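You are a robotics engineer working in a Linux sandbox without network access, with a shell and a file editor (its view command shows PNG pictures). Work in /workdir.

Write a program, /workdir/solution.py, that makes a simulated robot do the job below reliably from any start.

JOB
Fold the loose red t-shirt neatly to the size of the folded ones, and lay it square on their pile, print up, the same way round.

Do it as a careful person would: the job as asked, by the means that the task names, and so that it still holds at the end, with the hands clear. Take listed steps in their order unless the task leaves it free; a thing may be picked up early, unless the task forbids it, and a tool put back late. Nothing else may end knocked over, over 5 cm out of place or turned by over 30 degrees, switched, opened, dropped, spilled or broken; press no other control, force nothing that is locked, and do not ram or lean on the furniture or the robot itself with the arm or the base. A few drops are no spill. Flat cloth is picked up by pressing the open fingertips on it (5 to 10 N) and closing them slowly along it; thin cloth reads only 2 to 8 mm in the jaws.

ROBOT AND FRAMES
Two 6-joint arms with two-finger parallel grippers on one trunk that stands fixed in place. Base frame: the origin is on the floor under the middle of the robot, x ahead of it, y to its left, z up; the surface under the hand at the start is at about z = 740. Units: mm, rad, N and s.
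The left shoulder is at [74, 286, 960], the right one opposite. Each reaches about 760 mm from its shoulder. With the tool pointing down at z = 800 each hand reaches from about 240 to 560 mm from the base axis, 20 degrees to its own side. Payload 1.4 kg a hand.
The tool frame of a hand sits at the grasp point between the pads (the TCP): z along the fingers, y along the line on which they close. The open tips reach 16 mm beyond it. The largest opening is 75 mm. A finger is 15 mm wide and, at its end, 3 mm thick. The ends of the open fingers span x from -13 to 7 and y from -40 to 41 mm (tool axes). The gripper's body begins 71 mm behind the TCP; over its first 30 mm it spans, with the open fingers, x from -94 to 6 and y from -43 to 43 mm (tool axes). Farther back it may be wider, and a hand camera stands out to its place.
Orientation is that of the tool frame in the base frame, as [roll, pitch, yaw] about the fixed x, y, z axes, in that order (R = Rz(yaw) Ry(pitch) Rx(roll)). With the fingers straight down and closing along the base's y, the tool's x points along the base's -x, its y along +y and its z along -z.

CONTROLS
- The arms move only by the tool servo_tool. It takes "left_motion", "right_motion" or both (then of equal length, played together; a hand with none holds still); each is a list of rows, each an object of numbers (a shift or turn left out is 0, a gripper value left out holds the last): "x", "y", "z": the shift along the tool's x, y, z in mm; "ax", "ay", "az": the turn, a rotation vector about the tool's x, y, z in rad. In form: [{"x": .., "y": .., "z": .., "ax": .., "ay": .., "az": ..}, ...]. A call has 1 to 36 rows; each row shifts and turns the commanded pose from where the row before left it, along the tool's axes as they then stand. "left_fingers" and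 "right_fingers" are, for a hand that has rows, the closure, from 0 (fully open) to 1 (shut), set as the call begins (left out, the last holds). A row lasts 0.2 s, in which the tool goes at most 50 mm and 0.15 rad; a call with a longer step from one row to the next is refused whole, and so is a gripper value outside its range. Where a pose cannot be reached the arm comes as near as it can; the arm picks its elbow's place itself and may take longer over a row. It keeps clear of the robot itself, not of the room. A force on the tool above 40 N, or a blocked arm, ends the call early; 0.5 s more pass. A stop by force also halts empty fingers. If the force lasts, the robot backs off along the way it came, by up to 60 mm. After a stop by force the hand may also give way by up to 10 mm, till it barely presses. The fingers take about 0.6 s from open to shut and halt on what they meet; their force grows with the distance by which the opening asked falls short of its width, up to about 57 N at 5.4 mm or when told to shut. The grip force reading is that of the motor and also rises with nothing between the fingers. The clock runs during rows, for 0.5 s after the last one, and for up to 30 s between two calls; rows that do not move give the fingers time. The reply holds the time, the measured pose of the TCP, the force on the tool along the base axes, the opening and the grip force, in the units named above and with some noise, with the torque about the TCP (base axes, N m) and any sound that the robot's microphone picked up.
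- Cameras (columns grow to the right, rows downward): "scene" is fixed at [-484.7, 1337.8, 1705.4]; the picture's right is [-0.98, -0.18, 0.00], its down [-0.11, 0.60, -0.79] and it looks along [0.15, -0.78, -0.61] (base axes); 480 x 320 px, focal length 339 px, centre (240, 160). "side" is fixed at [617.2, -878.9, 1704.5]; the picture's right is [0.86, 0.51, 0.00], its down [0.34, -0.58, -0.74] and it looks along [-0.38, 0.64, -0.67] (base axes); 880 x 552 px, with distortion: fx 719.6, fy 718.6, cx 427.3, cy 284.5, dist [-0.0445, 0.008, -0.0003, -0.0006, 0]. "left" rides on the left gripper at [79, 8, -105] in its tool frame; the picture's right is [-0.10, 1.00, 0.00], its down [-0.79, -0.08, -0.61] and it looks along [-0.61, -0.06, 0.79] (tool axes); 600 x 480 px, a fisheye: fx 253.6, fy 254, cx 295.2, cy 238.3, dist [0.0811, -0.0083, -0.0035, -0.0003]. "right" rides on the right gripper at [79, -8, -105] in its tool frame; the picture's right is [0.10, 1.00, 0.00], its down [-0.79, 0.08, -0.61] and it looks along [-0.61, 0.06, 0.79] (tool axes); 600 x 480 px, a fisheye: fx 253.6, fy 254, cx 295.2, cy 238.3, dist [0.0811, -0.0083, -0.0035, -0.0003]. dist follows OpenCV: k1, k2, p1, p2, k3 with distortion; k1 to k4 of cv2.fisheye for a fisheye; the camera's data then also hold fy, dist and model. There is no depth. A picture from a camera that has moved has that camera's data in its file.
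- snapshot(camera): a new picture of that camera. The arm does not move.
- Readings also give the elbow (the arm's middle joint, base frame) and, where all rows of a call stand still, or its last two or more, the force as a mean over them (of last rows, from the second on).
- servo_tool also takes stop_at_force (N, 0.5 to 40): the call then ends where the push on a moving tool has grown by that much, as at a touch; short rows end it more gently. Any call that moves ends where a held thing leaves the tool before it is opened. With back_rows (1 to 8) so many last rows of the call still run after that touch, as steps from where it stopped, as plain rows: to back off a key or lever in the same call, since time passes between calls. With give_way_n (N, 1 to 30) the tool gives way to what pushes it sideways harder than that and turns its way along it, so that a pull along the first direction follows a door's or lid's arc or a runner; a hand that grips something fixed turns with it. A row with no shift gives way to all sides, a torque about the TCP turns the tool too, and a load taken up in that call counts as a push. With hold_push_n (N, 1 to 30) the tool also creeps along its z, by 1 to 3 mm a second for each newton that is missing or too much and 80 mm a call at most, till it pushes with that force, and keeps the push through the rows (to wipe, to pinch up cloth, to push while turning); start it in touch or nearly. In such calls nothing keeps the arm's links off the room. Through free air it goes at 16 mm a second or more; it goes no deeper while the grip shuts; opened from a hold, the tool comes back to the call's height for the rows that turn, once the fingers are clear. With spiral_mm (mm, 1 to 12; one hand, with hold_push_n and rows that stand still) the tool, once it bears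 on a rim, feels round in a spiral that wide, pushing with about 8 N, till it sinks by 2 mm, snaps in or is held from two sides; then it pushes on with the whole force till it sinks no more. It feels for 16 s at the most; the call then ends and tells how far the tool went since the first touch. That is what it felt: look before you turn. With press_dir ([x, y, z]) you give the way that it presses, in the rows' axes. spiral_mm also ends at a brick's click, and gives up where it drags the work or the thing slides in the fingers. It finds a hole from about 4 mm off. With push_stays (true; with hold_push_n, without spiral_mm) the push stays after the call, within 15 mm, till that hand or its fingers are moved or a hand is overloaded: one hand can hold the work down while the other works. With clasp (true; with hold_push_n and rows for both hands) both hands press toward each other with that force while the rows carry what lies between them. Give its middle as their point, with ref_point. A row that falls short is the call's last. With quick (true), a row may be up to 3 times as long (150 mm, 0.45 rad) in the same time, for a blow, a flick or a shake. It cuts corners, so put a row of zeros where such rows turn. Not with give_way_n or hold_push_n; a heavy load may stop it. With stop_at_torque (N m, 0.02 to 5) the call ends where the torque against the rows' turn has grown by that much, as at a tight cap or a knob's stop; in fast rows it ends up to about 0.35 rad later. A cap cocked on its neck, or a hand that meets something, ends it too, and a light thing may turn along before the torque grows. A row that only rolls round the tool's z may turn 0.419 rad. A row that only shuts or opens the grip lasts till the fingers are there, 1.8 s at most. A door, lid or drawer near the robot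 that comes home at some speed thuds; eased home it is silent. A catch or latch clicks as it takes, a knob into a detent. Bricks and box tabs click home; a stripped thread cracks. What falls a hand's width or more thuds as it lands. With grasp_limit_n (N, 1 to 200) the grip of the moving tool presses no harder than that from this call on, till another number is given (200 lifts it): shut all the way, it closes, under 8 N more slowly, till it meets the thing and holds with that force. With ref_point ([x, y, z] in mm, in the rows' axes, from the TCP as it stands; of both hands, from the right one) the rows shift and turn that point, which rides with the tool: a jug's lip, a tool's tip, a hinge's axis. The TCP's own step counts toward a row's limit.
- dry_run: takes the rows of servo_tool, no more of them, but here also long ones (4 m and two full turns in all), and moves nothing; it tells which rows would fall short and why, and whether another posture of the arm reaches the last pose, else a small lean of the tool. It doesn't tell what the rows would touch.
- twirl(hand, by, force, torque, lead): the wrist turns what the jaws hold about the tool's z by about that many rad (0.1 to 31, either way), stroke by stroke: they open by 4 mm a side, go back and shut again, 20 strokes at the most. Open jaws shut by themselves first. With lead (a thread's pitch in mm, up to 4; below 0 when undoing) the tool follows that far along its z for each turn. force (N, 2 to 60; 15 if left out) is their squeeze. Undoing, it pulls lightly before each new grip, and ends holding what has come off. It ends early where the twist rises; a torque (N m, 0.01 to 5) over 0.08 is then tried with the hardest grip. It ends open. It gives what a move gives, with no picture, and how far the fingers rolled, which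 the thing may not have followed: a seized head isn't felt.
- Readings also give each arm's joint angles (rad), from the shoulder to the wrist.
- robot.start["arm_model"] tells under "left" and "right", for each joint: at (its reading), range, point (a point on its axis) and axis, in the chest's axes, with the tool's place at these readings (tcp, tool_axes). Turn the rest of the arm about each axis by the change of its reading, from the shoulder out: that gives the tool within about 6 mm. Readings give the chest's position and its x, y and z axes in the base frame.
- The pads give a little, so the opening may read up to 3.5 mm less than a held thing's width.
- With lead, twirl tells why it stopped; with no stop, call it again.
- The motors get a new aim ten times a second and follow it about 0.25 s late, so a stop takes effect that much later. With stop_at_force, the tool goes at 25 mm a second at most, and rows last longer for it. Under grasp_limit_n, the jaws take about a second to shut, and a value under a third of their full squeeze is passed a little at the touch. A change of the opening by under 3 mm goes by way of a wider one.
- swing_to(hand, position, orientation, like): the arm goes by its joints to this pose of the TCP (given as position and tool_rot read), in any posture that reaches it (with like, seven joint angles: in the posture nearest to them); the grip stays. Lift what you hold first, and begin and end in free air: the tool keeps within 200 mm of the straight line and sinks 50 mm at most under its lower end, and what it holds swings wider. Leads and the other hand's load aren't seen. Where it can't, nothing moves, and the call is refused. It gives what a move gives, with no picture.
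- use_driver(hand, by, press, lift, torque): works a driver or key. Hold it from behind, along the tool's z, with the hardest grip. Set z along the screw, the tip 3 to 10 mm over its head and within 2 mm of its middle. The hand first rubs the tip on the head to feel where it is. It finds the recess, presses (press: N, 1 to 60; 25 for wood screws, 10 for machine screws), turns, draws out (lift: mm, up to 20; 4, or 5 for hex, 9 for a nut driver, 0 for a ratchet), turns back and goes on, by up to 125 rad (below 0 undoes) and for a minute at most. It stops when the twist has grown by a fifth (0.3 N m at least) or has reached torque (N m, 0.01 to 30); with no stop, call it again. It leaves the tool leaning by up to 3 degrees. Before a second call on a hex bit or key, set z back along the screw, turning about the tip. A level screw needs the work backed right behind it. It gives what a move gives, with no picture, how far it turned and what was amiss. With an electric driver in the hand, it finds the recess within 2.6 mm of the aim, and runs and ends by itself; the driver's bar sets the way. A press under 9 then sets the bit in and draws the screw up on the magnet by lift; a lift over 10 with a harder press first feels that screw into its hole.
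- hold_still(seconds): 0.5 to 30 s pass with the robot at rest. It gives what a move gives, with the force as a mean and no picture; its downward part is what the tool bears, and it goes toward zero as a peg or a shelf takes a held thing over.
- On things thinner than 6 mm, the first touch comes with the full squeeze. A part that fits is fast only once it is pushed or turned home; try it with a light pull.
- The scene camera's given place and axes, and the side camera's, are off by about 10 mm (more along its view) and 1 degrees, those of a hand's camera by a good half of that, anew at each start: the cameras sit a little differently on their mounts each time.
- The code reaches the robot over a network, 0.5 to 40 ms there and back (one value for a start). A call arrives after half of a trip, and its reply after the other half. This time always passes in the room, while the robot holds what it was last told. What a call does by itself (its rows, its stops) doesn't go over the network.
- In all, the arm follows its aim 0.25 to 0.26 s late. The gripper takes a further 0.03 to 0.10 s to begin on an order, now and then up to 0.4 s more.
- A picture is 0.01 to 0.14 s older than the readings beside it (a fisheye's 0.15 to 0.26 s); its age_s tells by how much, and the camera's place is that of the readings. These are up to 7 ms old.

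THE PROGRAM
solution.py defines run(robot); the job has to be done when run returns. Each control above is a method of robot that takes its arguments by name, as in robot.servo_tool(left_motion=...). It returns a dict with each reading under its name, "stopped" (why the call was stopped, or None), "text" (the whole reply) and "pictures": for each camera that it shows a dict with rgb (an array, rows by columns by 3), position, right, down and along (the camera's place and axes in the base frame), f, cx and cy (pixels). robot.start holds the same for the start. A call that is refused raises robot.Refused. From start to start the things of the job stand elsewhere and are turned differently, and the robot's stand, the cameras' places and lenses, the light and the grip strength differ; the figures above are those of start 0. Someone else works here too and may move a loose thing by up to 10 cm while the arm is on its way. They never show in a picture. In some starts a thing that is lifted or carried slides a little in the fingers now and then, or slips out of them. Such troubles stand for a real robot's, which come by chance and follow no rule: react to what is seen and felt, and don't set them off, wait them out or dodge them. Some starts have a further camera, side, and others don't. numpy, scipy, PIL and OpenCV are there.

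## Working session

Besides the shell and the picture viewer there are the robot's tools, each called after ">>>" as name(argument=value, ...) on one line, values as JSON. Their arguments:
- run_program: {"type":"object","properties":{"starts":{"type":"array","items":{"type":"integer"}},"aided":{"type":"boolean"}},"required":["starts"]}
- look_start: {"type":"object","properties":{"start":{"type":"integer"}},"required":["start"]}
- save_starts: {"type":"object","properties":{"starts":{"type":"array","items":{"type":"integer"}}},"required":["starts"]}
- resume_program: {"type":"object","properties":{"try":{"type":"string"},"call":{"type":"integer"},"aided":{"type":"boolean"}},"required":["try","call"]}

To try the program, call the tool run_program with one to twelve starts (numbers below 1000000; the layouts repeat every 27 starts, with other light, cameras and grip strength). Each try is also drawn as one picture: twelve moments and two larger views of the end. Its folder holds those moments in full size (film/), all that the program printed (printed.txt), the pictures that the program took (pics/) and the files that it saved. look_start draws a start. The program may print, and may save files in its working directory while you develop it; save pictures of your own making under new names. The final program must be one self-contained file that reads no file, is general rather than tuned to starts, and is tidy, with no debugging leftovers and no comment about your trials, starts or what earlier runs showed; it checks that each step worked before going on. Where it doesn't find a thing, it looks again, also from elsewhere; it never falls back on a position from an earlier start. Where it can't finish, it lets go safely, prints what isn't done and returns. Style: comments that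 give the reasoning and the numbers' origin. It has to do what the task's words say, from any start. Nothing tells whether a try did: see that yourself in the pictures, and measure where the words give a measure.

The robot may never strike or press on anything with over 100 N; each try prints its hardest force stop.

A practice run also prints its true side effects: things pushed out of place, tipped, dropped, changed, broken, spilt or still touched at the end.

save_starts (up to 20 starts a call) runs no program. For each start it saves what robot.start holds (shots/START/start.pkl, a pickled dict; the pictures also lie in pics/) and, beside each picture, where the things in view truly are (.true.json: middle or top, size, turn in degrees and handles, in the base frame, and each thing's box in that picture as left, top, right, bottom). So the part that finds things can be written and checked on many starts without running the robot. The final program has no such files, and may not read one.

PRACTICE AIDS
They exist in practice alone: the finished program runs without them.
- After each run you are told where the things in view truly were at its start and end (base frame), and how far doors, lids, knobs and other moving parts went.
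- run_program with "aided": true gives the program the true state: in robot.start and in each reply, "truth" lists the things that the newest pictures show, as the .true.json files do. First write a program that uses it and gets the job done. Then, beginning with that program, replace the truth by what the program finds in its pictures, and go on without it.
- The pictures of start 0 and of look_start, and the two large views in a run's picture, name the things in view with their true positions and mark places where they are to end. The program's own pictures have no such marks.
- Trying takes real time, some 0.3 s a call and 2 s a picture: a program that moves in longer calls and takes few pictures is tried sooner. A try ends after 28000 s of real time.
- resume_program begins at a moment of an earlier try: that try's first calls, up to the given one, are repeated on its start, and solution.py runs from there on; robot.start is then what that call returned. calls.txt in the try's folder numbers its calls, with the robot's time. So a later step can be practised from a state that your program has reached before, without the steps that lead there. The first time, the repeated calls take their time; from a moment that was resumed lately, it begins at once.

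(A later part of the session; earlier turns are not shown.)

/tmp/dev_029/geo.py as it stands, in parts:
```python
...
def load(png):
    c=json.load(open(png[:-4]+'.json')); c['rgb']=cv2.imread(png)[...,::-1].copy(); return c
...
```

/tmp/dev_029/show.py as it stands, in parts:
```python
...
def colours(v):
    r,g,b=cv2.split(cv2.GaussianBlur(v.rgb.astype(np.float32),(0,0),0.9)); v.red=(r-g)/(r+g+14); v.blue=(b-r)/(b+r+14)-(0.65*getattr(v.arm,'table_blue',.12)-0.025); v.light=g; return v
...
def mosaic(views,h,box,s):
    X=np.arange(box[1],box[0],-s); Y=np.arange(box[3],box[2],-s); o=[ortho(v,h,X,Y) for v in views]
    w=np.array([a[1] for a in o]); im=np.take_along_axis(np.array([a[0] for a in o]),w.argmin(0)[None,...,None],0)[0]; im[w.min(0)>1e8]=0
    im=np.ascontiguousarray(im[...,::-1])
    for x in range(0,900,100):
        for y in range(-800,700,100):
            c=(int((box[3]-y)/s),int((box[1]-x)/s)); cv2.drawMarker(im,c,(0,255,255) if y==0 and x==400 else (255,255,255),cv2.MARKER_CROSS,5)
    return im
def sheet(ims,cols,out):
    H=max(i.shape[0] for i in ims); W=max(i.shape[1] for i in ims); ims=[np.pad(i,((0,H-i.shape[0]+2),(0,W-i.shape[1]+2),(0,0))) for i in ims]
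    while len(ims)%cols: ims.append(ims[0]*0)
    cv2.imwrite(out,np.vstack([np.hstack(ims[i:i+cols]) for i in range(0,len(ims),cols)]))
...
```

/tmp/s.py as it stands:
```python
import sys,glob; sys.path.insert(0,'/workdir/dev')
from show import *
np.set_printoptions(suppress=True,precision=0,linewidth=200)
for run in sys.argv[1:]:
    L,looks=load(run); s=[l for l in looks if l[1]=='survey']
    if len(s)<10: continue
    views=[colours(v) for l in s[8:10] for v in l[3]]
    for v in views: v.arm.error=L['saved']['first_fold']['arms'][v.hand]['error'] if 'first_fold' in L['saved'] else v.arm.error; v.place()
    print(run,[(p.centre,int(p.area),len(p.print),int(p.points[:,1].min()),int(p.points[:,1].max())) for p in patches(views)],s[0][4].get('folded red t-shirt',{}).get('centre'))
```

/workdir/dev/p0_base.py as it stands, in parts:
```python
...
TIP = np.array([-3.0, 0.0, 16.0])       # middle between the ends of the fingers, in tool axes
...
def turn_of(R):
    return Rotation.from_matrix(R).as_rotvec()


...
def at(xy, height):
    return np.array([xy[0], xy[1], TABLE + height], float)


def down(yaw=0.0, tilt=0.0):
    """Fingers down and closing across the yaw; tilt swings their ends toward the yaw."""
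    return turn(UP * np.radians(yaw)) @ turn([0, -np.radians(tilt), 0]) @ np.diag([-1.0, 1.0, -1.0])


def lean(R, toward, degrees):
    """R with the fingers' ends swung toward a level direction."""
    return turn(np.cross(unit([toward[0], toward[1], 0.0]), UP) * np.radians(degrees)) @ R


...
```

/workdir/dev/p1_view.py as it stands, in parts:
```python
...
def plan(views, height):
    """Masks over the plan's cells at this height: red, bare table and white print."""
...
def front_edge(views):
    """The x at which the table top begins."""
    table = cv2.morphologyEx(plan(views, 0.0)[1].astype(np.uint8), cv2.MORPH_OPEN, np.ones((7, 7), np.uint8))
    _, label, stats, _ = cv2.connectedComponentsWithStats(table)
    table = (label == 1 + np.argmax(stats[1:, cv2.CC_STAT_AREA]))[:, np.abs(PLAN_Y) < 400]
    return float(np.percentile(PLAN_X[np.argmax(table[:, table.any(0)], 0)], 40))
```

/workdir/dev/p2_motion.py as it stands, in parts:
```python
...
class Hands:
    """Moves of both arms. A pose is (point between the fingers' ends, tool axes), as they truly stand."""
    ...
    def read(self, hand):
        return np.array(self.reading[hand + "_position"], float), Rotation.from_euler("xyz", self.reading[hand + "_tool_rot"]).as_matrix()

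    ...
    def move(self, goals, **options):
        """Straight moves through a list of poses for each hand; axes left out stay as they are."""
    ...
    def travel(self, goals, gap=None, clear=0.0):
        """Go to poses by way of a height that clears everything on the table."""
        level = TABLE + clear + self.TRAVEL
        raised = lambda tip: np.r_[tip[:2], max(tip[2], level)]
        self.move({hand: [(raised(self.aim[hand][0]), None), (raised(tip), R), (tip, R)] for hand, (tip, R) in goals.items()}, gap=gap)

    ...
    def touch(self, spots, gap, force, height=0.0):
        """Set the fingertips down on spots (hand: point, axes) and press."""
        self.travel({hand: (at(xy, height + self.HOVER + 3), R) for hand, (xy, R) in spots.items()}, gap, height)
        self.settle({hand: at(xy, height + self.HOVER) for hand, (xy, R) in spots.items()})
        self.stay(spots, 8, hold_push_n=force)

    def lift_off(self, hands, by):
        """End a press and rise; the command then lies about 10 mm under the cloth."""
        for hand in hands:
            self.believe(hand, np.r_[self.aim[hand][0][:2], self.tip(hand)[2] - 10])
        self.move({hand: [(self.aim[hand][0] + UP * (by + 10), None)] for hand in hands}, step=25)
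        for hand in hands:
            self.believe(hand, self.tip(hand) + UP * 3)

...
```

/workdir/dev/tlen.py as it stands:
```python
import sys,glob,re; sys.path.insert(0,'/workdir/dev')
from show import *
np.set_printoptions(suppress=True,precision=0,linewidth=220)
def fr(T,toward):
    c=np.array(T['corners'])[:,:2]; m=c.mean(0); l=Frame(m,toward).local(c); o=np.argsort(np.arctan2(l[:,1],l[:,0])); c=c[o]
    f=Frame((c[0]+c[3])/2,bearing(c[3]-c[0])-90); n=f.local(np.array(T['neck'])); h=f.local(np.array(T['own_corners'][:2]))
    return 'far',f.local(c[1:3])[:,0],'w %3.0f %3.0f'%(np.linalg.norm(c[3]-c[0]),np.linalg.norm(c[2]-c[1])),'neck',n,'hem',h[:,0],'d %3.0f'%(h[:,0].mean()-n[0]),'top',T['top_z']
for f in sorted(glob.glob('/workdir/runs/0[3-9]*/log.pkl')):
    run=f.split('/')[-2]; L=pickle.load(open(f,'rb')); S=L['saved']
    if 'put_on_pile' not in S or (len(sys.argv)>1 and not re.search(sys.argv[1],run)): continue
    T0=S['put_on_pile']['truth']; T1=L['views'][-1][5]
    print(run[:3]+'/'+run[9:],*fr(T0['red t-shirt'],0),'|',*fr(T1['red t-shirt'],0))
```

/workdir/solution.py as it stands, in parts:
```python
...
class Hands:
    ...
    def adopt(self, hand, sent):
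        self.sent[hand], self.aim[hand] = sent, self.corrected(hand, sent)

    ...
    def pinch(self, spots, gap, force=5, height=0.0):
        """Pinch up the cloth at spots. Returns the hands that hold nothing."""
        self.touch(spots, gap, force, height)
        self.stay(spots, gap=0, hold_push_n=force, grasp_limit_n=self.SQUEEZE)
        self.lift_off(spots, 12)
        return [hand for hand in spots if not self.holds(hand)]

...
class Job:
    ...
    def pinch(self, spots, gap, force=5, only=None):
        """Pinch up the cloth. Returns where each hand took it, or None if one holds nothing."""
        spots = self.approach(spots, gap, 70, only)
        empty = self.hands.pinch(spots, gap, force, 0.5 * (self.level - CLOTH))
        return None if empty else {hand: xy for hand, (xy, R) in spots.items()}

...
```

```bash
cd /workdir; for s in 4 6 12 13 14 17 19 22 26; do echo "#### $s"; grep -E "^==|TROUBLE|'front'" runs/037_start$s/trace.txt | sed -E "s/.*('free'.*)/\1/" | awk '!s[$0]++' | cut -c1-200; done; grep -vE "survey|^$" runs/037_start6/trace.txt | head -50 | cut -c1-230
```

```text
#### 4
== survey after call 0
'free': [-207.2, 480.0], 'front': 198.0}
== first_fold after call 38
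== second_fold after call 87
== cross_fold after call 104
    TROUBLE a move was cut short: out of reach
== put_on_pile after call 186
== inspect after call 204
#### 6
== survey after call 0
'free': [-285.0, 381.0], 'front': 466.0}
== first_fold after call 38
    TROUBLE a move was cut short: stopped in row 8 (left hand): the force on the tool passed its limit at 46 N (the readings are from after the stop); the commanded pose is now the measured one
    TROUBLE the shirt does not lie spread out with its print up
    TROUBLE a move was cut short: out of reach
#### 12
== survey after call 0
'free': [-391.0, 279.2], 'front': 154.0}
== first_fold after call 38
== second_fold after call 83
== cross_fold after call 99
    TROUBLE the shirt is not wholly to be seen
#### 13
== survey after call 0
'free': [-247.0, 431.2], 'front': 154.0}
== first_fold after call 38
    TROUBLE the shirt does not lie spread out with its print up
== second_fold after call 94
== cross_fold after call 110
    TROUBLE a move was cut short: out of reach
#### 14
== survey after call 0
'free': [-297.0, 353.0], 'front': 156.0}
== first_fold after call 38
== second_fold after call 85
== cross_fold after call 102
== put_on_pile after call 139
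== inspect after call 157
    TROUBLE the shirt measures 231 x 207 mm on a pile of 225 x 190 mm, is turned by -4 degrees and reaches 28 mm beyond the pile
#### 17
== survey after call 0
'free': [-239.0, 399.0], 'front': 156.0}
== first_fold after call 38
== second_fold after call 87
== cross_fold after call 106
    TROUBLE a move was cut short: out of reach
== put_on_pile after call 188
== inspect after call 206
    TROUBLE the shirt measures 226 x 208 mm on a pile of 221 x 188 mm, is turned by 5 degrees and reaches 30 mm beyond the pile
#### 19
== survey after call 0
'free': [-243.0, 439.0], 'front': 198.0}
== first_fold after call 38
== second_fold after call 83
== cross_fold after call 100
== put_on_pile after call 140
== inspect after call 157
#### 22
== survey after call 0
'free': [-251.0, 427.0], 'front': 200.0}
== first_fold after call 38
== second_fold after call 85
== cross_fold after call 101
== put_on_pile after call 138
== inspect after call 156
#### 26
== survey after call 0
'free': [-221.0, 480.0], 'front': 154.0}
== first_fold after call 38
== second_fold after call 85
== cross_fold after call 101
    TROUBLE the shirt is not wholly to be seen
layout 6 {}
    packet_in@find_pile  [ 346. -386.] -3.2 [217.7 182.5]
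    side picture, call 38
    {'level': 5.5, 'pile': ([346.0, -386.0], -3.2), 'size': [217.7, 182.5], 'free': [-285.0, 381.0], 'front': 466.0}
    TRUTH ('own_corners', [[217.0, 178.0, 756.0], [362.0, -119.0, 749.0], [479.0, -280.0, 743.0], [468.0, 12.0, 749.0]]) ('neck', [591.0, -37.0, 742.0]) ('top_z', 759.0) ('corners', [[263.0, -169.0, 752.0], [468.0, -286.0, 743.0],
== first_fold after call 38
  -- bring_near after call 38
    find_shirt@bring_near  [591. -40.] -5.9 654.0
    fit_shirt@bring_near  [593. -40.] -7.2 522.0
 39 t= 45.3 r= 147 bring_near.slide.approach.travel | l n17 [334 120  79] off[-2  4  4] F[-1  1  0] g16.4 | r n17 [ 499 -164   79] off[2 0 5] F[0 0 0] g15.6 
    drift@approach [335.8 115.5] [ 0.9 -5.3]
    drift@approach [ 496.8 -164.1] [-1.4  6.4]
 42 t= 46.9 r= 155 bring_near.slide.touch.travel | l n2 [339 116  24] off[3 1 7] F[0 0 1] g16.4 | r n2 [ 501 -165   23] off[ 4 -1  8] F[1 1 0] g15.6 
 43 t= 47.6 r= 157 bring_near.slide.touch.settle | l n1 [336 116  14] off[3 2 6] F[0 1 0] g16.4 | r n1 [ 496 -165   14] off[ 3 -1  8] F[1 0 1] g15.6 
 44 t= 49.8 r= 197 bring_near.slide.touch.stay.stay | l n8 [336 116   1] off[ 3  1 -7] F[0 1 4] g16.4 | r n8 [ 497 -165    4] off[ 4 -2 -3] F[0 0 3] g15.6 
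 45 t= 51.5 r= 240 bring_near.slide.wipe | l n5 [423 124   2] off[-6 -3 -6] F[-1  0  2] g16.4 | r n5 [ 536 -171    4] off[-5  2 -2] F[0 0 4] g15.6 
 46 t= 53.9 r= 300 bring_near.slide.wipe | l n9 [609 136   6] off[-2 -5 -2] F[-4  1  2] g16.4 | r n9 [ 634 -180    7] off[4 4 3] F[0 1 5] g15.6 
 47 t= 56.0 r= 347 bring_near.slide.wipe | l n24 [642 138  38] off[-192   -5   52] F[0 0 3] g16.4 | r n24 [ 642 -179    9] off[-72  -5   4] F[ 0 -1  2] g15.6 stopped in row 8 (left hand): the force on the tool passed its limit at 
    TROUBLE a move was cut short: stopped in row 8 (left hand): the force on the tool passed its limit at 46 N (the readings are from after the stop); the commanded pose is now the measured one
 48 t= 56.7 r= 360 let_go | l n1 [642 138  38] off[0 0 0] F[-1  0  2] g16.4 
 49 t= 57.6 r= 379 let_go.stay.stay | l n1 [642 138  38] off[0 0 0] F[-2 -1  2] g30.0 
 50 t= 58.3 r= 395 let_go | r n1 [ 642 -178    9] off[-1  0  1] F[-2  0  0] g15.6 
 51 t= 59.2 r= 413 let_go.stay.stay | r n1 [ 643 -178    9] off[1 0 2] F[0 0 2] g29.6 
 52 t= 60.4 r= 436 let_go | l n3 [647 208 123] off[ 4  0 -7] F[ 2 -1 -2] g30.0 
 53 t= 61.9 r= 451 let_go | r n4 [ 644 -248  122] off[ 2  0 -7] F[4 0 0] g29.6 
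 54 t= 63.9 r= 454 see.look_from.travel | l n7 [386 230 293] off[ 7 10 -7] F[0 1 0] g30.0 | r n7 [ 385 -222  297] off[ 4 -2 -1] F[ 2 -1  1] g29.6 
  -- bring_near after call 56
    find_shirt@bring_near  [780. -92.] 329.3 456.0
    TROUBLE the shirt does not lie spread out with its print up
 57 t= 65.3 r= 461 let_go.stay.stay | l n1 [386 229 293] off[ 7 10 -7] F[ 0  0 -1] g30.0 
 58 t= 66.0 r= 461 let_go.stay.stay | r n1 [ 384 -222  297] off[ 4 -2 -1] F[ 0 -1  1] g29.6 
 59 t= 67.0 r= 463 let_go | l n2 [385 295 293] off[ 5  5 -7] F[-2  0 -1] g30.0 
 60 t= 67.9 r= 464 let_go | r n2 [ 381 -291  295] off[ 1 -1 -3] F[-1  1 -1] g29.6 
 61 t= 68.9 r= 466 see.look_from.travel | l n2 [382 228 295] off[ 3  8 -5] F[0 0 0] g30.0 | r n2 [ 380 -222  296] off[ 0 -2 -3] F[-1 -1 -1] g29.6 
  -- bring_near after call 63
    find_shirt@bring_near  [480. -14.] 180.3 534.0
    fit_shirt@bring_near  [483. -21.] 182.0 264.0
 64 t= 72.7 r= 475 bring_near.slide.approach.travel | l n31 [397 223 302] off[-377  359  238] F[-1  0  0] g16.4 | r n31 [ 381 -221  296] off[-170 -345  215] F[2 0 1] g15.6  left hand out of reach, approached as far as the arm can:
    TROUBLE a move was cut short: out of reach
 65 t= 73.5 r= 477 let_go | l n27 [397 223 300] off[-25   5 225] F[0 0 0] g16.4  left hand out of reach, approached as far as the arm can: row 1 (row 1: joint 3 at its end (1 is at the shoulder); short by 4.0 mm and 0.14 rad)
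    TROUBLE a move was cut short: out of reach
 66 t= 74.4 r= 478 let_go.stay.stay | l n1 [397 223 300] off[0 0 0] F[0 0 0] g30.0 
 67 t= 77.0 r= 481 let_go | r n10 [ 385 -219   74] off[4 2 6] F[ 0 -1  0] g15.6 
 68 t= 77.9 r= 482 let_go.stay.stay | r n1 [ 384 -219   73] off[3 2 4] F[0 0 0] g29.6 
 69 t= 78.7 r= 484 let_go | l n22 [397 223 300] off[-34 -63 -17] F[0 0 0] g30.0  left hand out of reach, approached as far as the arm can: row 1 (row 1: joint 3 at its end (1 is at the shoulder); short by 1.0 mm and 0.122 rad)
    TROUBLE a move was cut short: out of reach
 70 t= 79.9 r= 486 let_go | r n3 [ 379 -289  124] off[-2  2 -5] F[ 0  1 -2] g29.6 
 71 t= 82.7 r= 490 see.look_from.travel | l n11 [379 221 299] off[-1  1 -1] F[-2  0 -2] g30.0 | r n11 [ 378 -220  299] off[-2  0  0] F[0 0 0] g29.6 
  -- bring_near after call 73
    find_shirt@bring_near  [479. -15.] 180.2 516.0
```

```bash
cd /workdir; for s in 4 13 17; do echo "#### $s"; sed -n '/== cross_fold/,/== put_on/p' runs/037_start$s/trace.txt | grep -E "@|TROUBLE|reach" | cut -c1-420; done; echo; sed -n '/== first_fold/,/== second/p' runs/037_start13/trace.txt | grep -E "@|TROUBLE|reach" | cut -c1-200; cat dev/tfront.py
```

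```text
#### 4
    rectangle@turn_strip  [528.  50.] -90.2 [434.1 181.9]
    drift@approach [477.9 180.1] [-0.  -1.8]
    drift@approach [ 527.  -128.1] [0.2 4.8]
    rectangle@turn_strip  [483.  54.] 182.0 [441.6 183.8]
    drift@approach [284. 123.] [-3.9 -2.2]
    drift@approach [282.6 -26.5] [-4.7 14.9]
130 t=164.6 r=1913 cross_fold.take_corner.pinch.pinch.touch.stay.stay | r n8 [281 -10   6] off[ 1 10  1] F[-1  0  7] g45.4  right hand out of reach, approached as far as the arm can: row 8 (row 8: the arm would meet the robot's body; short by 0.0 mm and 0.0 rad)
    TROUBLE a move was cut short: out of reach
134 t=168.9 r=1993 let_go | l n3 [285 122  16] off[  -1  -72 -111] F[ 0 -1 -1] g30.5  left hand out of reach, approached as far as the arm can: row 1 (row 1: the arm would meet the other arm; short by 43.0 mm and 0.0 rad)
    TROUBLE a move was cut short: out of reach
    rectangle@turn_strip  [479.  56.] 181.5 [434.7 187.2]
    drift@approach [282.2 127. ] [-0.7 -0. ]
    drift@approach [279.  -23.9] [-13.2  12.9]
154 t=198.0 r=2350 cross_fold.take_corner.pinch.pinch.stay.stay | r n1 [285  -9   6] off[  7  -2 -23] F[-1 -1  5] g4.6  right hand out of reach, approached as far as the arm can: row 1 (row 1: the arm would meet the robot's body; short by 0.0 mm and 0.0 rad)
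    TROUBLE a move was cut short: out of reach
159 t=202.0 r=2395 let_go | l n3 [282 128  15] off[  -1  -70 -111] F[0 0 0] g30.0  left hand out of reach, approached as far as the arm can: row 1 (row 1: the arm would meet the other arm; short by 44.0 mm and 0.0 rad)
    TROUBLE a move was cut short: out of reach
    rectangle@turn_strip  [460.  60.] 181.0 [427.9 188.9]
    drift@approach [268.5 130.6] [-0.3 -3.2]
    drift@approach [277.5 -20.2] [-9.1 13.6]
    packet_in@cross_fold  [609.  55.] 5.8 [234.4 201.8]
#### 13
    rectangle@turn_strip  [531.  14.] -90.4 [437.6 190.4]
    drift@approach [482.1 144. ] [-2.1 -7.8]
    drift@approach [ 529.8 -164.4] [-2.6  2.6]
    rectangle@turn_strip  [485.  20.] 181.0 [442.2 189. ]
    drift@approach [287.4  93.5] [-4.1 -8.9]
    drift@approach [280.6 -58.5] [-18.1  17.8]
136 t=170.8 r=1915 cross_fold.take_corner.pinch.pinch.touch.stay.stay | r n8 [280 -40   8] off[ 3  9 -2] F[-2  0  6] g44.7  right hand out of reach, approached as far as the arm can: row 5 (row 5: the arm would meet the robot's body; short by 0.0 mm and 0.0 rad)
    TROUBLE a move was cut short: out of reach
140 t=176.6 r=2013 let_go | l n3 [287  91  16] off[  -7  -73 -108] F[0 0 0] g29.9  left hand out of reach, approached as far as the arm can: row 1 (row 1: the arm would meet the other arm; short by 44.0 mm and 0.0 rad)
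    TROUBLE a move was cut short: out of reach
    rectangle@turn_strip  [470.  29.] 180.0 [434.5 192. ]
    drift@approach [281.4 102. ] [ 1.1 -9.2]
    drift@approach [273.5 -50. ] [-17.9  15.3]
157 t=198.7 r=2306 cross_fold.take_corner.pinch.pinch.touch.stay.stay | r n8 [274 -37   9] off[  3   0 -12] F[ 0 -1  5] g45.0  right hand out of reach, approached as far as the arm can: row 5 (row 5: the arm would meet the robot's body; short by 0.0 mm and 0.0 rad)
    TROUBLE a move was cut short: out of reach
161 t=202.5 r=2350 let_go | l n3 [282 100  14] off[  -5  -73 -109] F[ 1 -1  0] g30.2  left hand out of reach, approached as far as the arm can: row 1 (row 1: the arm would meet the other arm; short by 45.0 mm and 0.0 rad)
    TROUBLE a move was cut short: out of reach
    rectangle@turn_strip  [454.  35.] 181.5 [431.  194.2]
    drift@approach [265.1 107.4] [ 2.7 -9.3]
    drift@approach [257.5 -45.8] [-25.9  25.5]
177 t=222.6 r=2494 cross_fold.take_corner.pinch.pinch.touch.stay.stay | r n8 [256 -19  15] off[ 0  0 -5] F[1 1 0] g45.2  right hand out of reach, approached as far as the arm can: row 1 (row 1: the arm would meet the robot's body; short by 0.0 mm and 0.0 rad)
    TROUBLE a move was cut short: out of reach
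FAILED Trouble('a move was cut short: out of reach')
#### 17
    rectangle@turn_strip  [529.  25.] -91.5 [433.6 187.7]
    drift@approach [482.5 156.6] [-2.6 -8.6]
    drift@approach [ 524.7 -152.5] [-0.2  3.3]
    rectangle@turn_strip  [479.  23.] 182.5 [435.  189.7]
    drift@approach [289.   94.5] [-3.1 -8.2]
    drift@approach [281.  -62.8] [-10.7  22.1]
132 t=159.5 r=1858 cross_fold.take_corner.pinch.pinch.touch.stay.stay | r n8 [280 -38   9] off[ 3 14  0] F[0 1 0] g44.9  right hand out of reach, approached as far as the arm can: row 3 (row 3: the arm would meet the robot's body; short by 0.0 mm and 0.0 rad)
    TROUBLE a move was cut short: out of reach
    rectangle@turn_strip  [474.  25.] 181.5 [429.  192.3]
    drift@approach [291.   99.9] [-1.1 -7.6]
    drift@approach [278.9 -58.2] [-2.2  7.8]
157 t=187.2 r=2208 cross_fold.take_corner.pinch.pinch.touch.stay.stay | r n8 [278 -52   8] off[  0  -7 -12] F[0 0 3] g44.9  right hand out of reach, approached as far as the arm can: row 5 (row 5: the arm would meet the robot's body; short by 0.0 mm and 0.0 rad)
    TROUBLE a move was cut short: out of reach
    rectangle@turn_strip  [468.  26.] 181.5 [425.6 196.2]
    drift@approach [287.9 103.1] [ 0.5 -6. ]
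    drift@approach [275.1 -60.6] [-5.4 11.8]
    packet_in@cross_fold  [615.  29.] 6.9 [229.8 210.6]

    find_shirt@bring_near  [621.  94.] 6.4 456.0
    TROUBLE the shirt does not lie spread out with its print up
    find_shirt@bring_near  [625.  97.] 5.4 735.0
    fit_shirt@bring_near  [625.  98.] 5.5 624.0
    drift@approach [339.1 193.3] [ 3.8 -3. ]
    drift@approach [557.9 -43.8] [-3.3  5.5]
    fit_shirt@bring_near  [ 622. -123.] -51.4 483.0
    fit_shirt@take_shoulder  [ 615. -112.] -46.7 411.0
    drift@approach [ 523.2 -153.3] [-2.2  2.4]
    fit_shirt@open_hem  [620. -94.] -49.3 504.0
    straight_edge@take_hem  [270. 159.] 132.1
    straight_edge@take_hem  [278.  35.] -135.2
    drift@approach [271.5 125.6] [ 0.2 -4.1]
    fit_shirt@turn_over  [ 543. -200.] -92.4 645.0
import sys; from ld import *
exec(''.join(open('/workdir/dev/%s.py'%f).read() for f in('p0_base','p1_view','p2_motion','p3_shapes')))
np.set_printoptions(suppress=True,linewidth=200,precision=2)
ims=[]
for run in sys.argv[1:]:
    st,V=load_run(run); arms={h:Arm(st['arm_model'][h],np.array(st['chest position'])) for h in HANDS}
    views=[View(h,arms[h],st['pictures'][h],st) for h in HANDS]+[View(c,arms[c],r['pictures'][c],r) for _,c,r in V if c in HANDS]
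    P=patches(views[2:4]); eq=ConvexHull(P[0].points).equations
    m=calibrate(views,arms,lambda p,d:(p@eq[:,:2].T+eq[:,2]).max(1)<d+20); print(run,'misfit',np.array(m))
    pickle.dump(views,open('/tmp/v_'+run.split('/')[-1]+'.pkl','wb'))
    cells = np.stack(np.meshgrid(PLAN_X[::-1], PLAN_Y[::-1], [TABLE], indexing="ij"), -1)[:, :, 0]
    row=[]
    for v in views[-2:]:
        px=v.project(cells).astype(np.float32); row.append(cv2.resize(cv2.remap(v.rgb[...,::-1].copy(),px,None,1),None,fx=.45,fy=.45)); b=cv2.remap(v.blue,px,None,1); row.append(cv2.resize(cv2.cvtColor(np.clip(b*600,0,255).astype(np.uint8),cv2.COLOR_GRAY2BGR),None,fx=.45,fy=.45))
    ims.append(np.hstack(row)); print(front_edge(views[-2:]))
cv2.imwrite('/workdir/view/a.png',np.vstack(ims))
```

```bash
cd /workdir; cat dev/p0_base.py dev/p1_view.py dev/p2_motion.py > solution.py; cat >> solution.py <<'E'
import re
def run(robot):
    H=Hands(robot); f=open('map.txt','w'); first=[1]
    def limit(hand,y,z,R):
        p0,R0=H.read(hand); rows=[]
        for tip in [at((340,y),100)]+[at((x,y),z) for x in range(340,170,-5)]:
            p1=tip-R@TIP; rows.append(dict(zip(("x","y","z","ax","ay","az"),map(float,np.r_[R0.T@(p1-p0),turn_of(R0.T@R)])))); p0,R0=p1,R
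        o=robot.dry_run(**{hand+'_motion':rows}); t=o['text'] if isinstance(o,dict) else str(o)
        if first: first.pop(); print(t[:900],file=f)
        m=re.search(r'row (\d+): (.*?)[;(]',t)
        return '%d%s'%(340-5*(int(m.group(1))-2),'B' if 'body' in m.group(2) else 'A' if 'other' in m.group(2) else 'j') if m else 'ok'
    H.move({'left':[((350,400,1050),None)]})
    for name,R in [('y90 l6',lean(down(90),(1,0),6)),('y90 l0',down(90)),('y90 l-6',lean(down(90),(1,0),-6)),('y90 t12 l6',lean(down(90,12),(1,0),6)),('y90 t24 l6',lean(down(90,24),(1,0),6)),('y90 t12 l0',down(90,12)),('y-90 l6',lean(down(-90),(1,0),6))]:
        for z in (-15,10):
            print(name,'z',z,[limit('right',y,z,R) for y in (20,-20,-60,-100)],file=f); f.flush()
E
```

```text
(no output)
```

>>> run_program(starts=[13], aided=true)

```text
start 13: the program ran to its end; ended at 4 s after 57 calls; force stops 0; side effects: none; picture: runs/038_start13/film.png
truly, at the start (base frame, mm): red t-shirt middle [431.0, 71.0, 744.0], its own corners (two of the hem, then the upper outer ends) [[210.0, 228.0, 756.0], [417.0, -29.0, 749.0], [567.0, -159.0, 743.0], [491.0, 123.0, 749.0]], the middle of its top edge [622.0, 103.0, 742.0], 82% lying open; folded red t-shirt middle [338.0, -342.0, 771.0], turned -90.0 degrees; folded red t-shirt middle [348.0, -339.0, 750.0], turned -92.0 degrees; red tape gun middle [356.0, 485.0, 769.0], turned 0.0 degrees
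truly, at the end (base frame, mm): red t-shirt middle [431.0, 71.0, 744.0], its own corners (two of the hem, then the upper outer ends) [[210.0, 228.0, 756.0], [417.0, -29.0, 749.0], [567.0, -159.0, 743.0], [491.0, 123.0, 749.0]], the middle of its top edge [622.0, 103.0, 742.0], 82% lying open; red tape gun middle [356.0, 485.0, 769.0], turned 0.0 degrees; folded red t-shirt middle [338.0, -342.0, 771.0], turned -90.0 degrees; folded red t-shirt middle [348.0, -339.0, 750.0], turned -92.0 degrees; brown carton right wall middle [337.0, 665.0, 744.0], turned to 2.0 degrees (shut 90.0, open 0.0); brown carton right bottom flap middle [260.0, 665.0, 744.0], turned to -0.0 degrees (shut 90.0, open 0.0); brown carton back wall middle [337.0, 700.0, 751.0], turned to 178.0 degrees (shut 90.0, open 0.0); brown carton back top flap middle [418.0, 700.0, 751.0], turned to 0.0 degrees (shut 90.0, open 0.0); brown carton back bottom flap middle [256.0, 700.0, 751.0], turned to 0.0 degrees (shut 90.0, open 0.0)
truly, parts that move: brown carton right wall turns from 90 (shut) to 0 (open) degrees: 2 at the start, 2 to 2 on the way, 2 at the end; brown carton right bottom flap turns from 90 (shut) to 0 (open) degrees: -0 at the start, -0 to -0 on the way, -0 at the end; brown carton back wall turns from 90 (shut) to 0 (open) degrees: 178 at the start, 178 to 178 on the way, 178 at the end; brown carton back top flap turns from 90 (shut) to 0 (open) degrees: 0 at the start, 0 to 0 on the way, 0 at the end; brown carton back bottom flap turns from 90 (shut) to 0 (open) degrees: 0 at the start, 0 to 0 on the way, 0 at the end
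```

```bash
cd /workdir; cat runs/038_start13/map.txt
```

```text
right hand would fall short: row 24, 25, 26, 27, 28, 29, 30, 31, 32, 33, 34, 35 (row 24: the arm would meet the robot's body; short by 6.0 mm and 0.0 rad; no clear posture reaches the last pose from here)
y90 l6 z -15 ['230B', '230B', '230B', '230B']
y90 l6 z 10 ['230B', '230B', '230B', '230B']
y90 l0 z -15 ['220B', '220B', '220B', '220B']
y90 l0 z 10 ['220B', '220B', '220B', '220B']
y90 l-6 z -15 ['215B', '215B', '215B', '215B']
y90 l-6 z 10 ['215B', '215B', '215B', '215B']
y90 t12 l6 z -15 ['230B', '230B', '230B', '230B']
y90 t12 l6 z 10 ['235B', '235B', '235B', '235B']
y90 t24 l6 z -15 ['235B', '235B', '235B', '235B']
y90 t24 l6 z 10 ['235B', '235B', '235B', '235B']
y90 t12 l0 z -15 ['220B', '220B', '220B', '220B']
y90 t12 l0 z 10 ['220B', '220B', '220B', '220B']
y-90 l6 z -15 ['345j', '345j', '345j', '345j']
y-90 l6 z 10 ['345j', '345j', '345j', '345j']
```

```bash
cd /workdir; grep -B8 -A1 "t=164.6" runs/037_start4/trace.txt | cut -c1-330; cat dev/p0_base.py dev/p1_view.py dev/p2_motion.py > solution.py; cat >> solution.py <<'E'
import re
def run(robot):
    H=Hands(robot); f=open('map.txt','w')
    def limit(hand,y,z,R):
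        p0,R0=H.read(hand); rows=[]
        for tip in [at((340,y),100)]+[at((x,y),z) for x in range(340,170,-5)]:
            p1=tip-R@TIP; rows.append(dict(zip(("x","y","z","ax","ay","az"),map(float,np.r_[R0.T@(p1-p0),turn_of(R0.T@R)])))); p0,R0=p1,R
        o=robot.dry_run(**{hand+'_motion':rows}); t=o['text'] if isinstance(o,dict) else str(o)
        m=re.search(r'row (\d+): (.*?)[;(]',t)
        return '%d%s'%(340-5*(int(m.group(1))-2),'B' if 'body' in m.group(2) else 'A' if 'other' in m.group(2) else 'j') if m else 'ok'
    def press(tag,xy,R):
        try: H.touch({'right':(np.array(xy,float),R)},45,7); why='ok'
        except Trouble as t: why=str(t)
        print(tag,xy,why,H.tip('right').round(),H.reading['right_force'],[l for l in H.reading['text'].split('\n') if 'reach' in l],file=f); f.flush()
        try: H.lift_off(['right'],30)
        except Trouble as t: print(' lift',t,file=f)
    H.move({'right':[((350,-300,1050),None)]})
    for name,R in [('t42',down(-90,42)),('t24',down(-90,24))]:
        print(name,[limit('left',y,16,R) for y in (60,100,140)],file=f); f.flush()
    H.move({'left':[((350,400,1050),None)]})
    R=lean(down(92),(1,0),6)
    press('alone',(281,-12),R)
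    press('alone',(260,-40),R)
    H.move({'right':[((350,-200,900),None)]})
    H.travel({'left':(at((284,123),16),down(-88,42))},gap=0)
    press('both',(281,-12),R)
    press('both',(281,-40),R)
    press('both tilt',(281,-12),lean(down(92,10),(1,0),6))
E
```

```text
122 t=152.4 r=1722 cross_fold.take_corner.pinch.pinch.touch.stay.stay | l n8 [280 118   2] off[  3 -10  -6] F[-2  0  7] g44.8 
123 t=155.9 r=1780 cross_fold.take_corner.pinch.pinch.stay.stay | l n1 [291 118   2] off[ 12 -10  -5] F[-1 -1  7] g2.4 
124 t=156.7 r=1792 cross_fold.take_corner.pinch.pinch.lift_off | l n1 [283 122  11] off[ 5 -6 -2] F[ 0 -1 -1] g2.4 
125 t=158.4 r=1820 cross_fold | l n6 [288 121  18] off[ 4 -2  3] F[0 0 0] g2.4 
126 t=160.3 r=1851 cross_fold.take_corner.pinch.approach.travel | r n7 [279 -25  82] off[-4  2  8] F[-1 -1  1] g45.4 
    drift@approach [282.6 -26.5] [-4.7 14.9]
128 t=161.8 r=1871 cross_fold.take_corner.pinch.pinch.touch.travel | r n2 [285  -2  34] off[ 2 10 14] F[0 0 0] g45.4 
129 t=162.5 r=1880 cross_fold.take_corner.pinch.pinch.touch.settle | r n1 [281 -10  17] off[ 1 10 12] F[0 0 0] g45.4 
130 t=164.6 r=1913 cross_fold.take_corner.pinch.pinch.touch.stay.stay | r n8 [281 -10   6] off[ 1 10  1] F[-1  0  7] g45.4  right hand out of reach, approached as far as the arm can: row 8 (row 8: the arm would meet the robot's body; short by 0.0 mm and 0.0 rad)
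    TROUBLE a move was cut short: out of reach
```

>>> run_program(starts=[4], aided=true)

```text
start 4: the program ran to its end; ended at 36 s after 30 calls; force stops 0; side effects: none; picture: runs/039_start4/film.png
truly, at the start (base frame, mm): red t-shirt middle [462.0, 125.0, 744.0], its own corners (two of the hem, then the upper outer ends) [[320.0, 356.0, 756.0], [410.0, 38.0, 749.0], [497.0, -141.0, 743.0], [538.0, 148.0, 749.0]], the middle of its top edge [650.0, 78.0, 742.0], 82% lying open; folded red t-shirt middle [390.0, -307.0, 771.0], turned -80.0 degrees; folded red t-shirt middle [401.0, -295.0, 750.0], turned -83.0 degrees; red tape gun middle [405.0, 535.0, 769.0], turned 0.0 degrees
truly, at the end (base frame, mm): red t-shirt middle [462.0, 124.0, 744.0], its own corners (two of the hem, then the upper outer ends) [[320.0, 356.0, 755.0], [410.0, 38.0, 749.0], [497.0, -141.0, 742.0], [538.0, 148.0, 748.0]], the middle of its top edge [650.0, 78.0, 742.0], 82% lying open; folded red t-shirt middle [401.0, -295.0, 750.0], turned -83.0 degrees; folded red t-shirt middle [390.0, -307.0, 771.0], turned -80.0 degrees; red tape gun middle [405.0, 535.0, 769.0], turned 0.0 degrees
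```

```bash
cd /workdir; cat runs/039_start4/map.txt
```

```text
t42 ['220B', '220B', '220B']
t24 ['220B', '220B', '220B']
alone (281, -12) ok [281. -12. 744.] [-1.3, -0.3, 6.0] []
alone (260, -40) ok [261. -39. 744.] [0.3, -1.1, 6.1] []
both (281, -12) ok [281. -12. 744.] [-0.9, -0.7, 6.5] []
both (281, -40) ok [282. -40. 744.] [-1.3, 0.4, 6.9] []
both tilt (281, -12) ok [283. -11. 744.] [-1.1, -2.5, 7.0] []
```

```bash
cd /workdir; python3 - <<'E'
import pickle
L=pickle.load(open('/workdir/runs/037_start4/log.pkl','rb'))
E={h:L['arms'][h]['error'].tolist() for h in('left','right')}
s=open('solution.py').read()
s=s.replace("    H=Hands(robot); f=open('map.txt','w')\n","    H=Hands(robot); f=open('map.txt','w')\n    for h,e in %r.items(): H.arms[h].error=np.array(e); H.adopt(h,H.sent[h])\n"%E)
s=s.replace("H.reading['right_force'],","H.reading['right_force'],np.round(H.reading['right_tool_rot'],2),H.reading['right_joint angles'],")
s=s[:s.index("    H.move({'right':[((350,-300")]+'''    H.move({'left':[((350,400,1050),None)]})
    R=lean(down(92),(1,0),6)
    press('alone',(281,-12),R)
    H.move({'right':[((350,-200,900),None)]})
    H.travel({'left':(at((284,123),16),down(-88,42))},gap=0)
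    press('both',(281,-12),R)
    H.move({'right':[((350,-200,900),None)]})
    print(H.pinch({'left':(np.array([284,123.]),lean(down(-88),(1,0),6))},45,7),H.reading['left_finger_gap'],file=f)
    H.move({'left':[(at((284,123),16),down(-88,42))]})
    press('held',(281,-12),R)
    press('held',(281,-40),R)
    press('held tilt',(281,-12),lean(down(92,10),(1,0),6))
'''
open('solution.py','w').write(s)
E
```

```text
(no output)
```

>>> run_program(starts=[4], aided=true)

```text
start 4: the program ran to its end; ended at 47 s after 31 calls; force stops 0; side effects: none; picture: runs/040_start4/film.png
truly, at the start (base frame, mm): red t-shirt middle [462.0, 125.0, 744.0], its own corners (two of the hem, then the upper outer ends) [[320.0, 356.0, 756.0], [410.0, 38.0, 749.0], [497.0, -141.0, 743.0], [538.0, 148.0, 749.0]], the middle of its top edge [650.0, 78.0, 742.0], 82% lying open; folded red t-shirt middle [390.0, -307.0, 771.0], turned -80.0 degrees; folded red t-shirt middle [401.0, -295.0, 750.0], turned -83.0 degrees; red tape gun middle [405.0, 535.0, 769.0], turned 0.0 degrees
truly, at the end (base frame, mm): red t-shirt middle [461.0, 125.0, 744.0], its own corners (two of the hem, then the upper outer ends) [[319.0, 355.0, 755.0], [406.0, 44.0, 756.0], [497.0, -141.0, 742.0], [538.0, 148.0, 748.0]], the middle of its top edge [650.0, 78.0, 742.0], 82% lying open; folded red t-shirt middle [401.0, -295.0, 750.0], turned -83.0 degrees; folded red t-shirt middle [390.0, -307.0, 771.0], turned -80.0 degrees; red tape gun middle [405.0, 535.0, 769.0], turned 0.0 degrees
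```

```bash
cd /workdir; cat runs/040_start4/map.txt; cat > /tmp/t5.py <<'E'
import sys,glob; sys.path.insert(0,'/workdir/dev')
from show import *
ims=[]
for run in ('037_start6','037_start12'):
    L,looks=load(run); ls=[l for l in looks if l[1]=='survey']; views=[colours(v) for l in ls[8:11] for v in l[3]]
    ims.append(mosaic(views,0,[80,900,-760,640],3.3)); r,t,w=plan(views,0.0); m=np.dstack([t,w,r])[::-1,::-1].astype(np.uint8)*255; ims.append(cv2.resize(m,ims[-1].shape[1::-1],interpolation=cv2.INTER_AREA)); print(front_edge(views))
    l=[l for l in looks][-1]; ims.append(mosaic(l[3],20,[80,900,-760,640],3.3))
sheet(ims,3,'/workdir/view/a.png')
E
python3 /tmp/t5.py
```

```text
alone (281, -12) ok [282. -12. 746.] [-0.6, -0.7, 7.4] [-3.07 -0.03 -1.58] [0.993, 0.717, 0.0, 1.785, 0.62, 1.648, -0.571] []
both (281, -12) ok [282. -13. 746.] [-0.2, 0.3, 7.4] [-3.07 -0.03 -1.57] [0.993, 0.714, 0.0, 1.791, 0.62, 1.646, -0.578] []
['left'] 0.0
held (281, -12) a move was cut short: out of reach [283. -12. 746.] [-1.5, 0.1, 4.9] [-3.07 -0.03 -1.57] [0.991, 0.716, 0.0, 1.787, 0.62, 1.646, -0.585] ["right hand out of reach, approached as far as the arm can: row 4 (row 4: the arm would meet the robot's body; short by 0.0 mm and 0.0 rad)"]
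held (281, -40) ok [282. -41. 746.] [-1.5, 0.3, 6.8] [-3.06 -0.04 -1.58] [0.956, 0.654, 0.0, 1.908, 0.567, 1.655, -0.606] []
held tilt (281, -12) ok [282. -13. 747.] [-0.5, -1.2, 7.0] [-3.06  0.12 -1.56] [0.956, 0.611, 0.0, 1.963, 0.421, 1.566, -0.618] []
468.0
154.0
```

View /workdir/view/a.png

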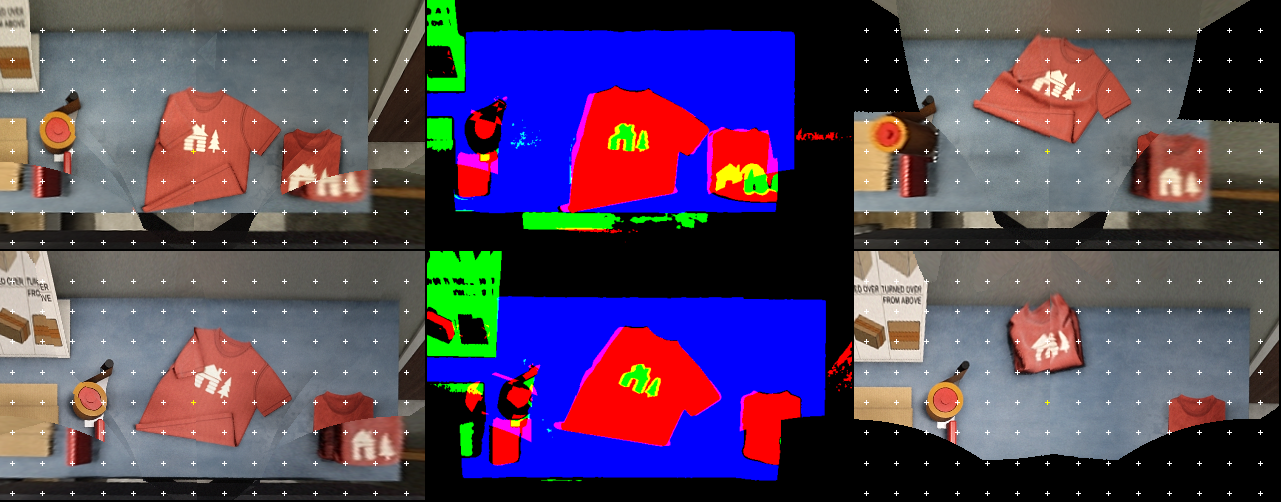

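```bash
cd /workdir; python3 dev/ttrans.py '^037'; python3 dev/tlen.py '^037'; for s in 4 14 17 19 22; do grep -E "'width'" runs/037_start$s/trace.txt | tail -1 | sed -E "s/.*('width'.*'size[^]]*\]).*/\1/"; sed -n '/== put_on/,$p' runs/037_start$s/trace.txt | grep -E "drift|packet_in@put"; done; bash dev/row.sh 037_start4 037_start14 037_start17 037_start19 037_start22
```

```text
037/14 pile [ 396. -399.]  -5 moved  2 seen [-3. -4.] -0.5 | pk [611.  19.]  6.0 fold  6.5 seen  6.9 [15. -5.] grip [-79. -68.] -> [-88. -71.] | end [  4. -12.] side -7.6 fold -4.8 g [-93. -71.]
037/17 pile [ 432. -341.] -12 moved  0 seen [-2. -7.] -0.7 | pk [606.  33.]  7.9 fold  9.2 seen  6.9 [ 9. -5.] grip [-79. -78.] -> [-85. -84.] | end [-10.  14.] side  3.9 fold  5.5 g [-89. -75.]
037/19 pile [ 467. -352.] -11 moved  0 seen [-5.  1.] -1.5 | pk [612.  19.]  5.6 fold  7.8 seen  5.0 [13.  4.] grip [-75. -58.] -> [-84. -70.] | end [-8.  1.] side -1.8 fold  0.5 g [-94. -66.]
037/22 pile [ 425. -365.]  16 moved  0 seen [-6. -2.]  0.2 | pk [609.  20.] 12.1 fold 13.4 seen  8.6 [ 4. -5.] grip [-76. -75.] -> [-80. -78.] | end [-14.   6.] side  1.7 fold  3.4 g [-92. -74.]
037/4 pile [ 390. -307.]  10 moved  1 seen [-6. -3.] -1.4 | pk [605.  64.]  3.4 fold  8.2 seen  5.8 [ 3. -9.] grip [-77. -67.] -> [-82. -69.] | end [-7. -4.] side -3.9 fold  1.0 g [-93. -68.]
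037/14 far [214. 181.] w 193 177 neck [211.   5.] hem [179. 170.] d -36 top 785.0 | far [206. 183.] w 182 194 neck [212.  -7.] hem [179. 171.] d -37 top 824.0
037/17 far [206. 196.] w 188 191 neck [214.  -6.] hem [166. 170.] d -46 top 780.0 | far [207. 197.] w 169 213 neck [219. -17.] hem [169. 171.] d -49 top 815.0
037/19 far [185. 195.] w 177 177 neck [208.  -9.] hem [189. 183.] d -22 top 780.0 | far [191. 193.] w 171 190 neck [206.  -7.] hem [188. 192.] d -16 top 819.0
037/22 far [207. 193.] w 189 191 neck [211.  -7.] hem [191. 181.] d -25 top 775.0 | far [202. 194.] w 183 199 neck [212. -11.] hem [192. 183.] d -25 top 812.0
037/4 far [209. 209.] w 176 173 neck [218. -11.] hem [174. 170.] d -46 top 775.0 | far [209. 212.] w 168 185 neck [221.  -8.] hem [175. 173.] d -47 top 816.0
'width': 188.9, 'pile': ([385.0, -311.0], 8.6), 'size': [213.7, 181.4]
    packet_in@put_on_pile  [609.  55.] 5.8 [234.4 201.8]
    drift@approach [522.2 -33.4] [-0.2 13.7]
'width': 197.8, 'pile': ([392.0, -402.0], -5.5), 'size': [217.0, 182.3]
    packet_in@put_on_pile  [627.  16.] 6.9 [248.8 215.6]
    drift@approach [527.8 -87.1] [-1.2 14.7]
'width': 196.2, 'pile': ([429.0, -347.0], -12.7), 'size': [213.1, 180.3]
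    packet_in@put_on_pile  [615.  29.] 6.9 [229.8 210.6]
    drift@approach [530.1 -77.7] [-4.3 11.7]
'width': 187.3, 'pile': ([462.0, -350.0], -12.5), 'size': [215.4, 182.3]
    packet_in@put_on_pile  [624.  24.] 5.0 [233.2 200.5]
    drift@approach [531.7 -70.9] [-2.3 10. ]
'width': 197.9, 'pile': ([420.0, -369.0], 16.2), 'size': [214.7, 182.1]
    packet_in@put_on_pile  [614.  16.] 8.6 [227.2 211.4]
    drift@approach [540.1 -92.5] [-0.4 10. ]
```

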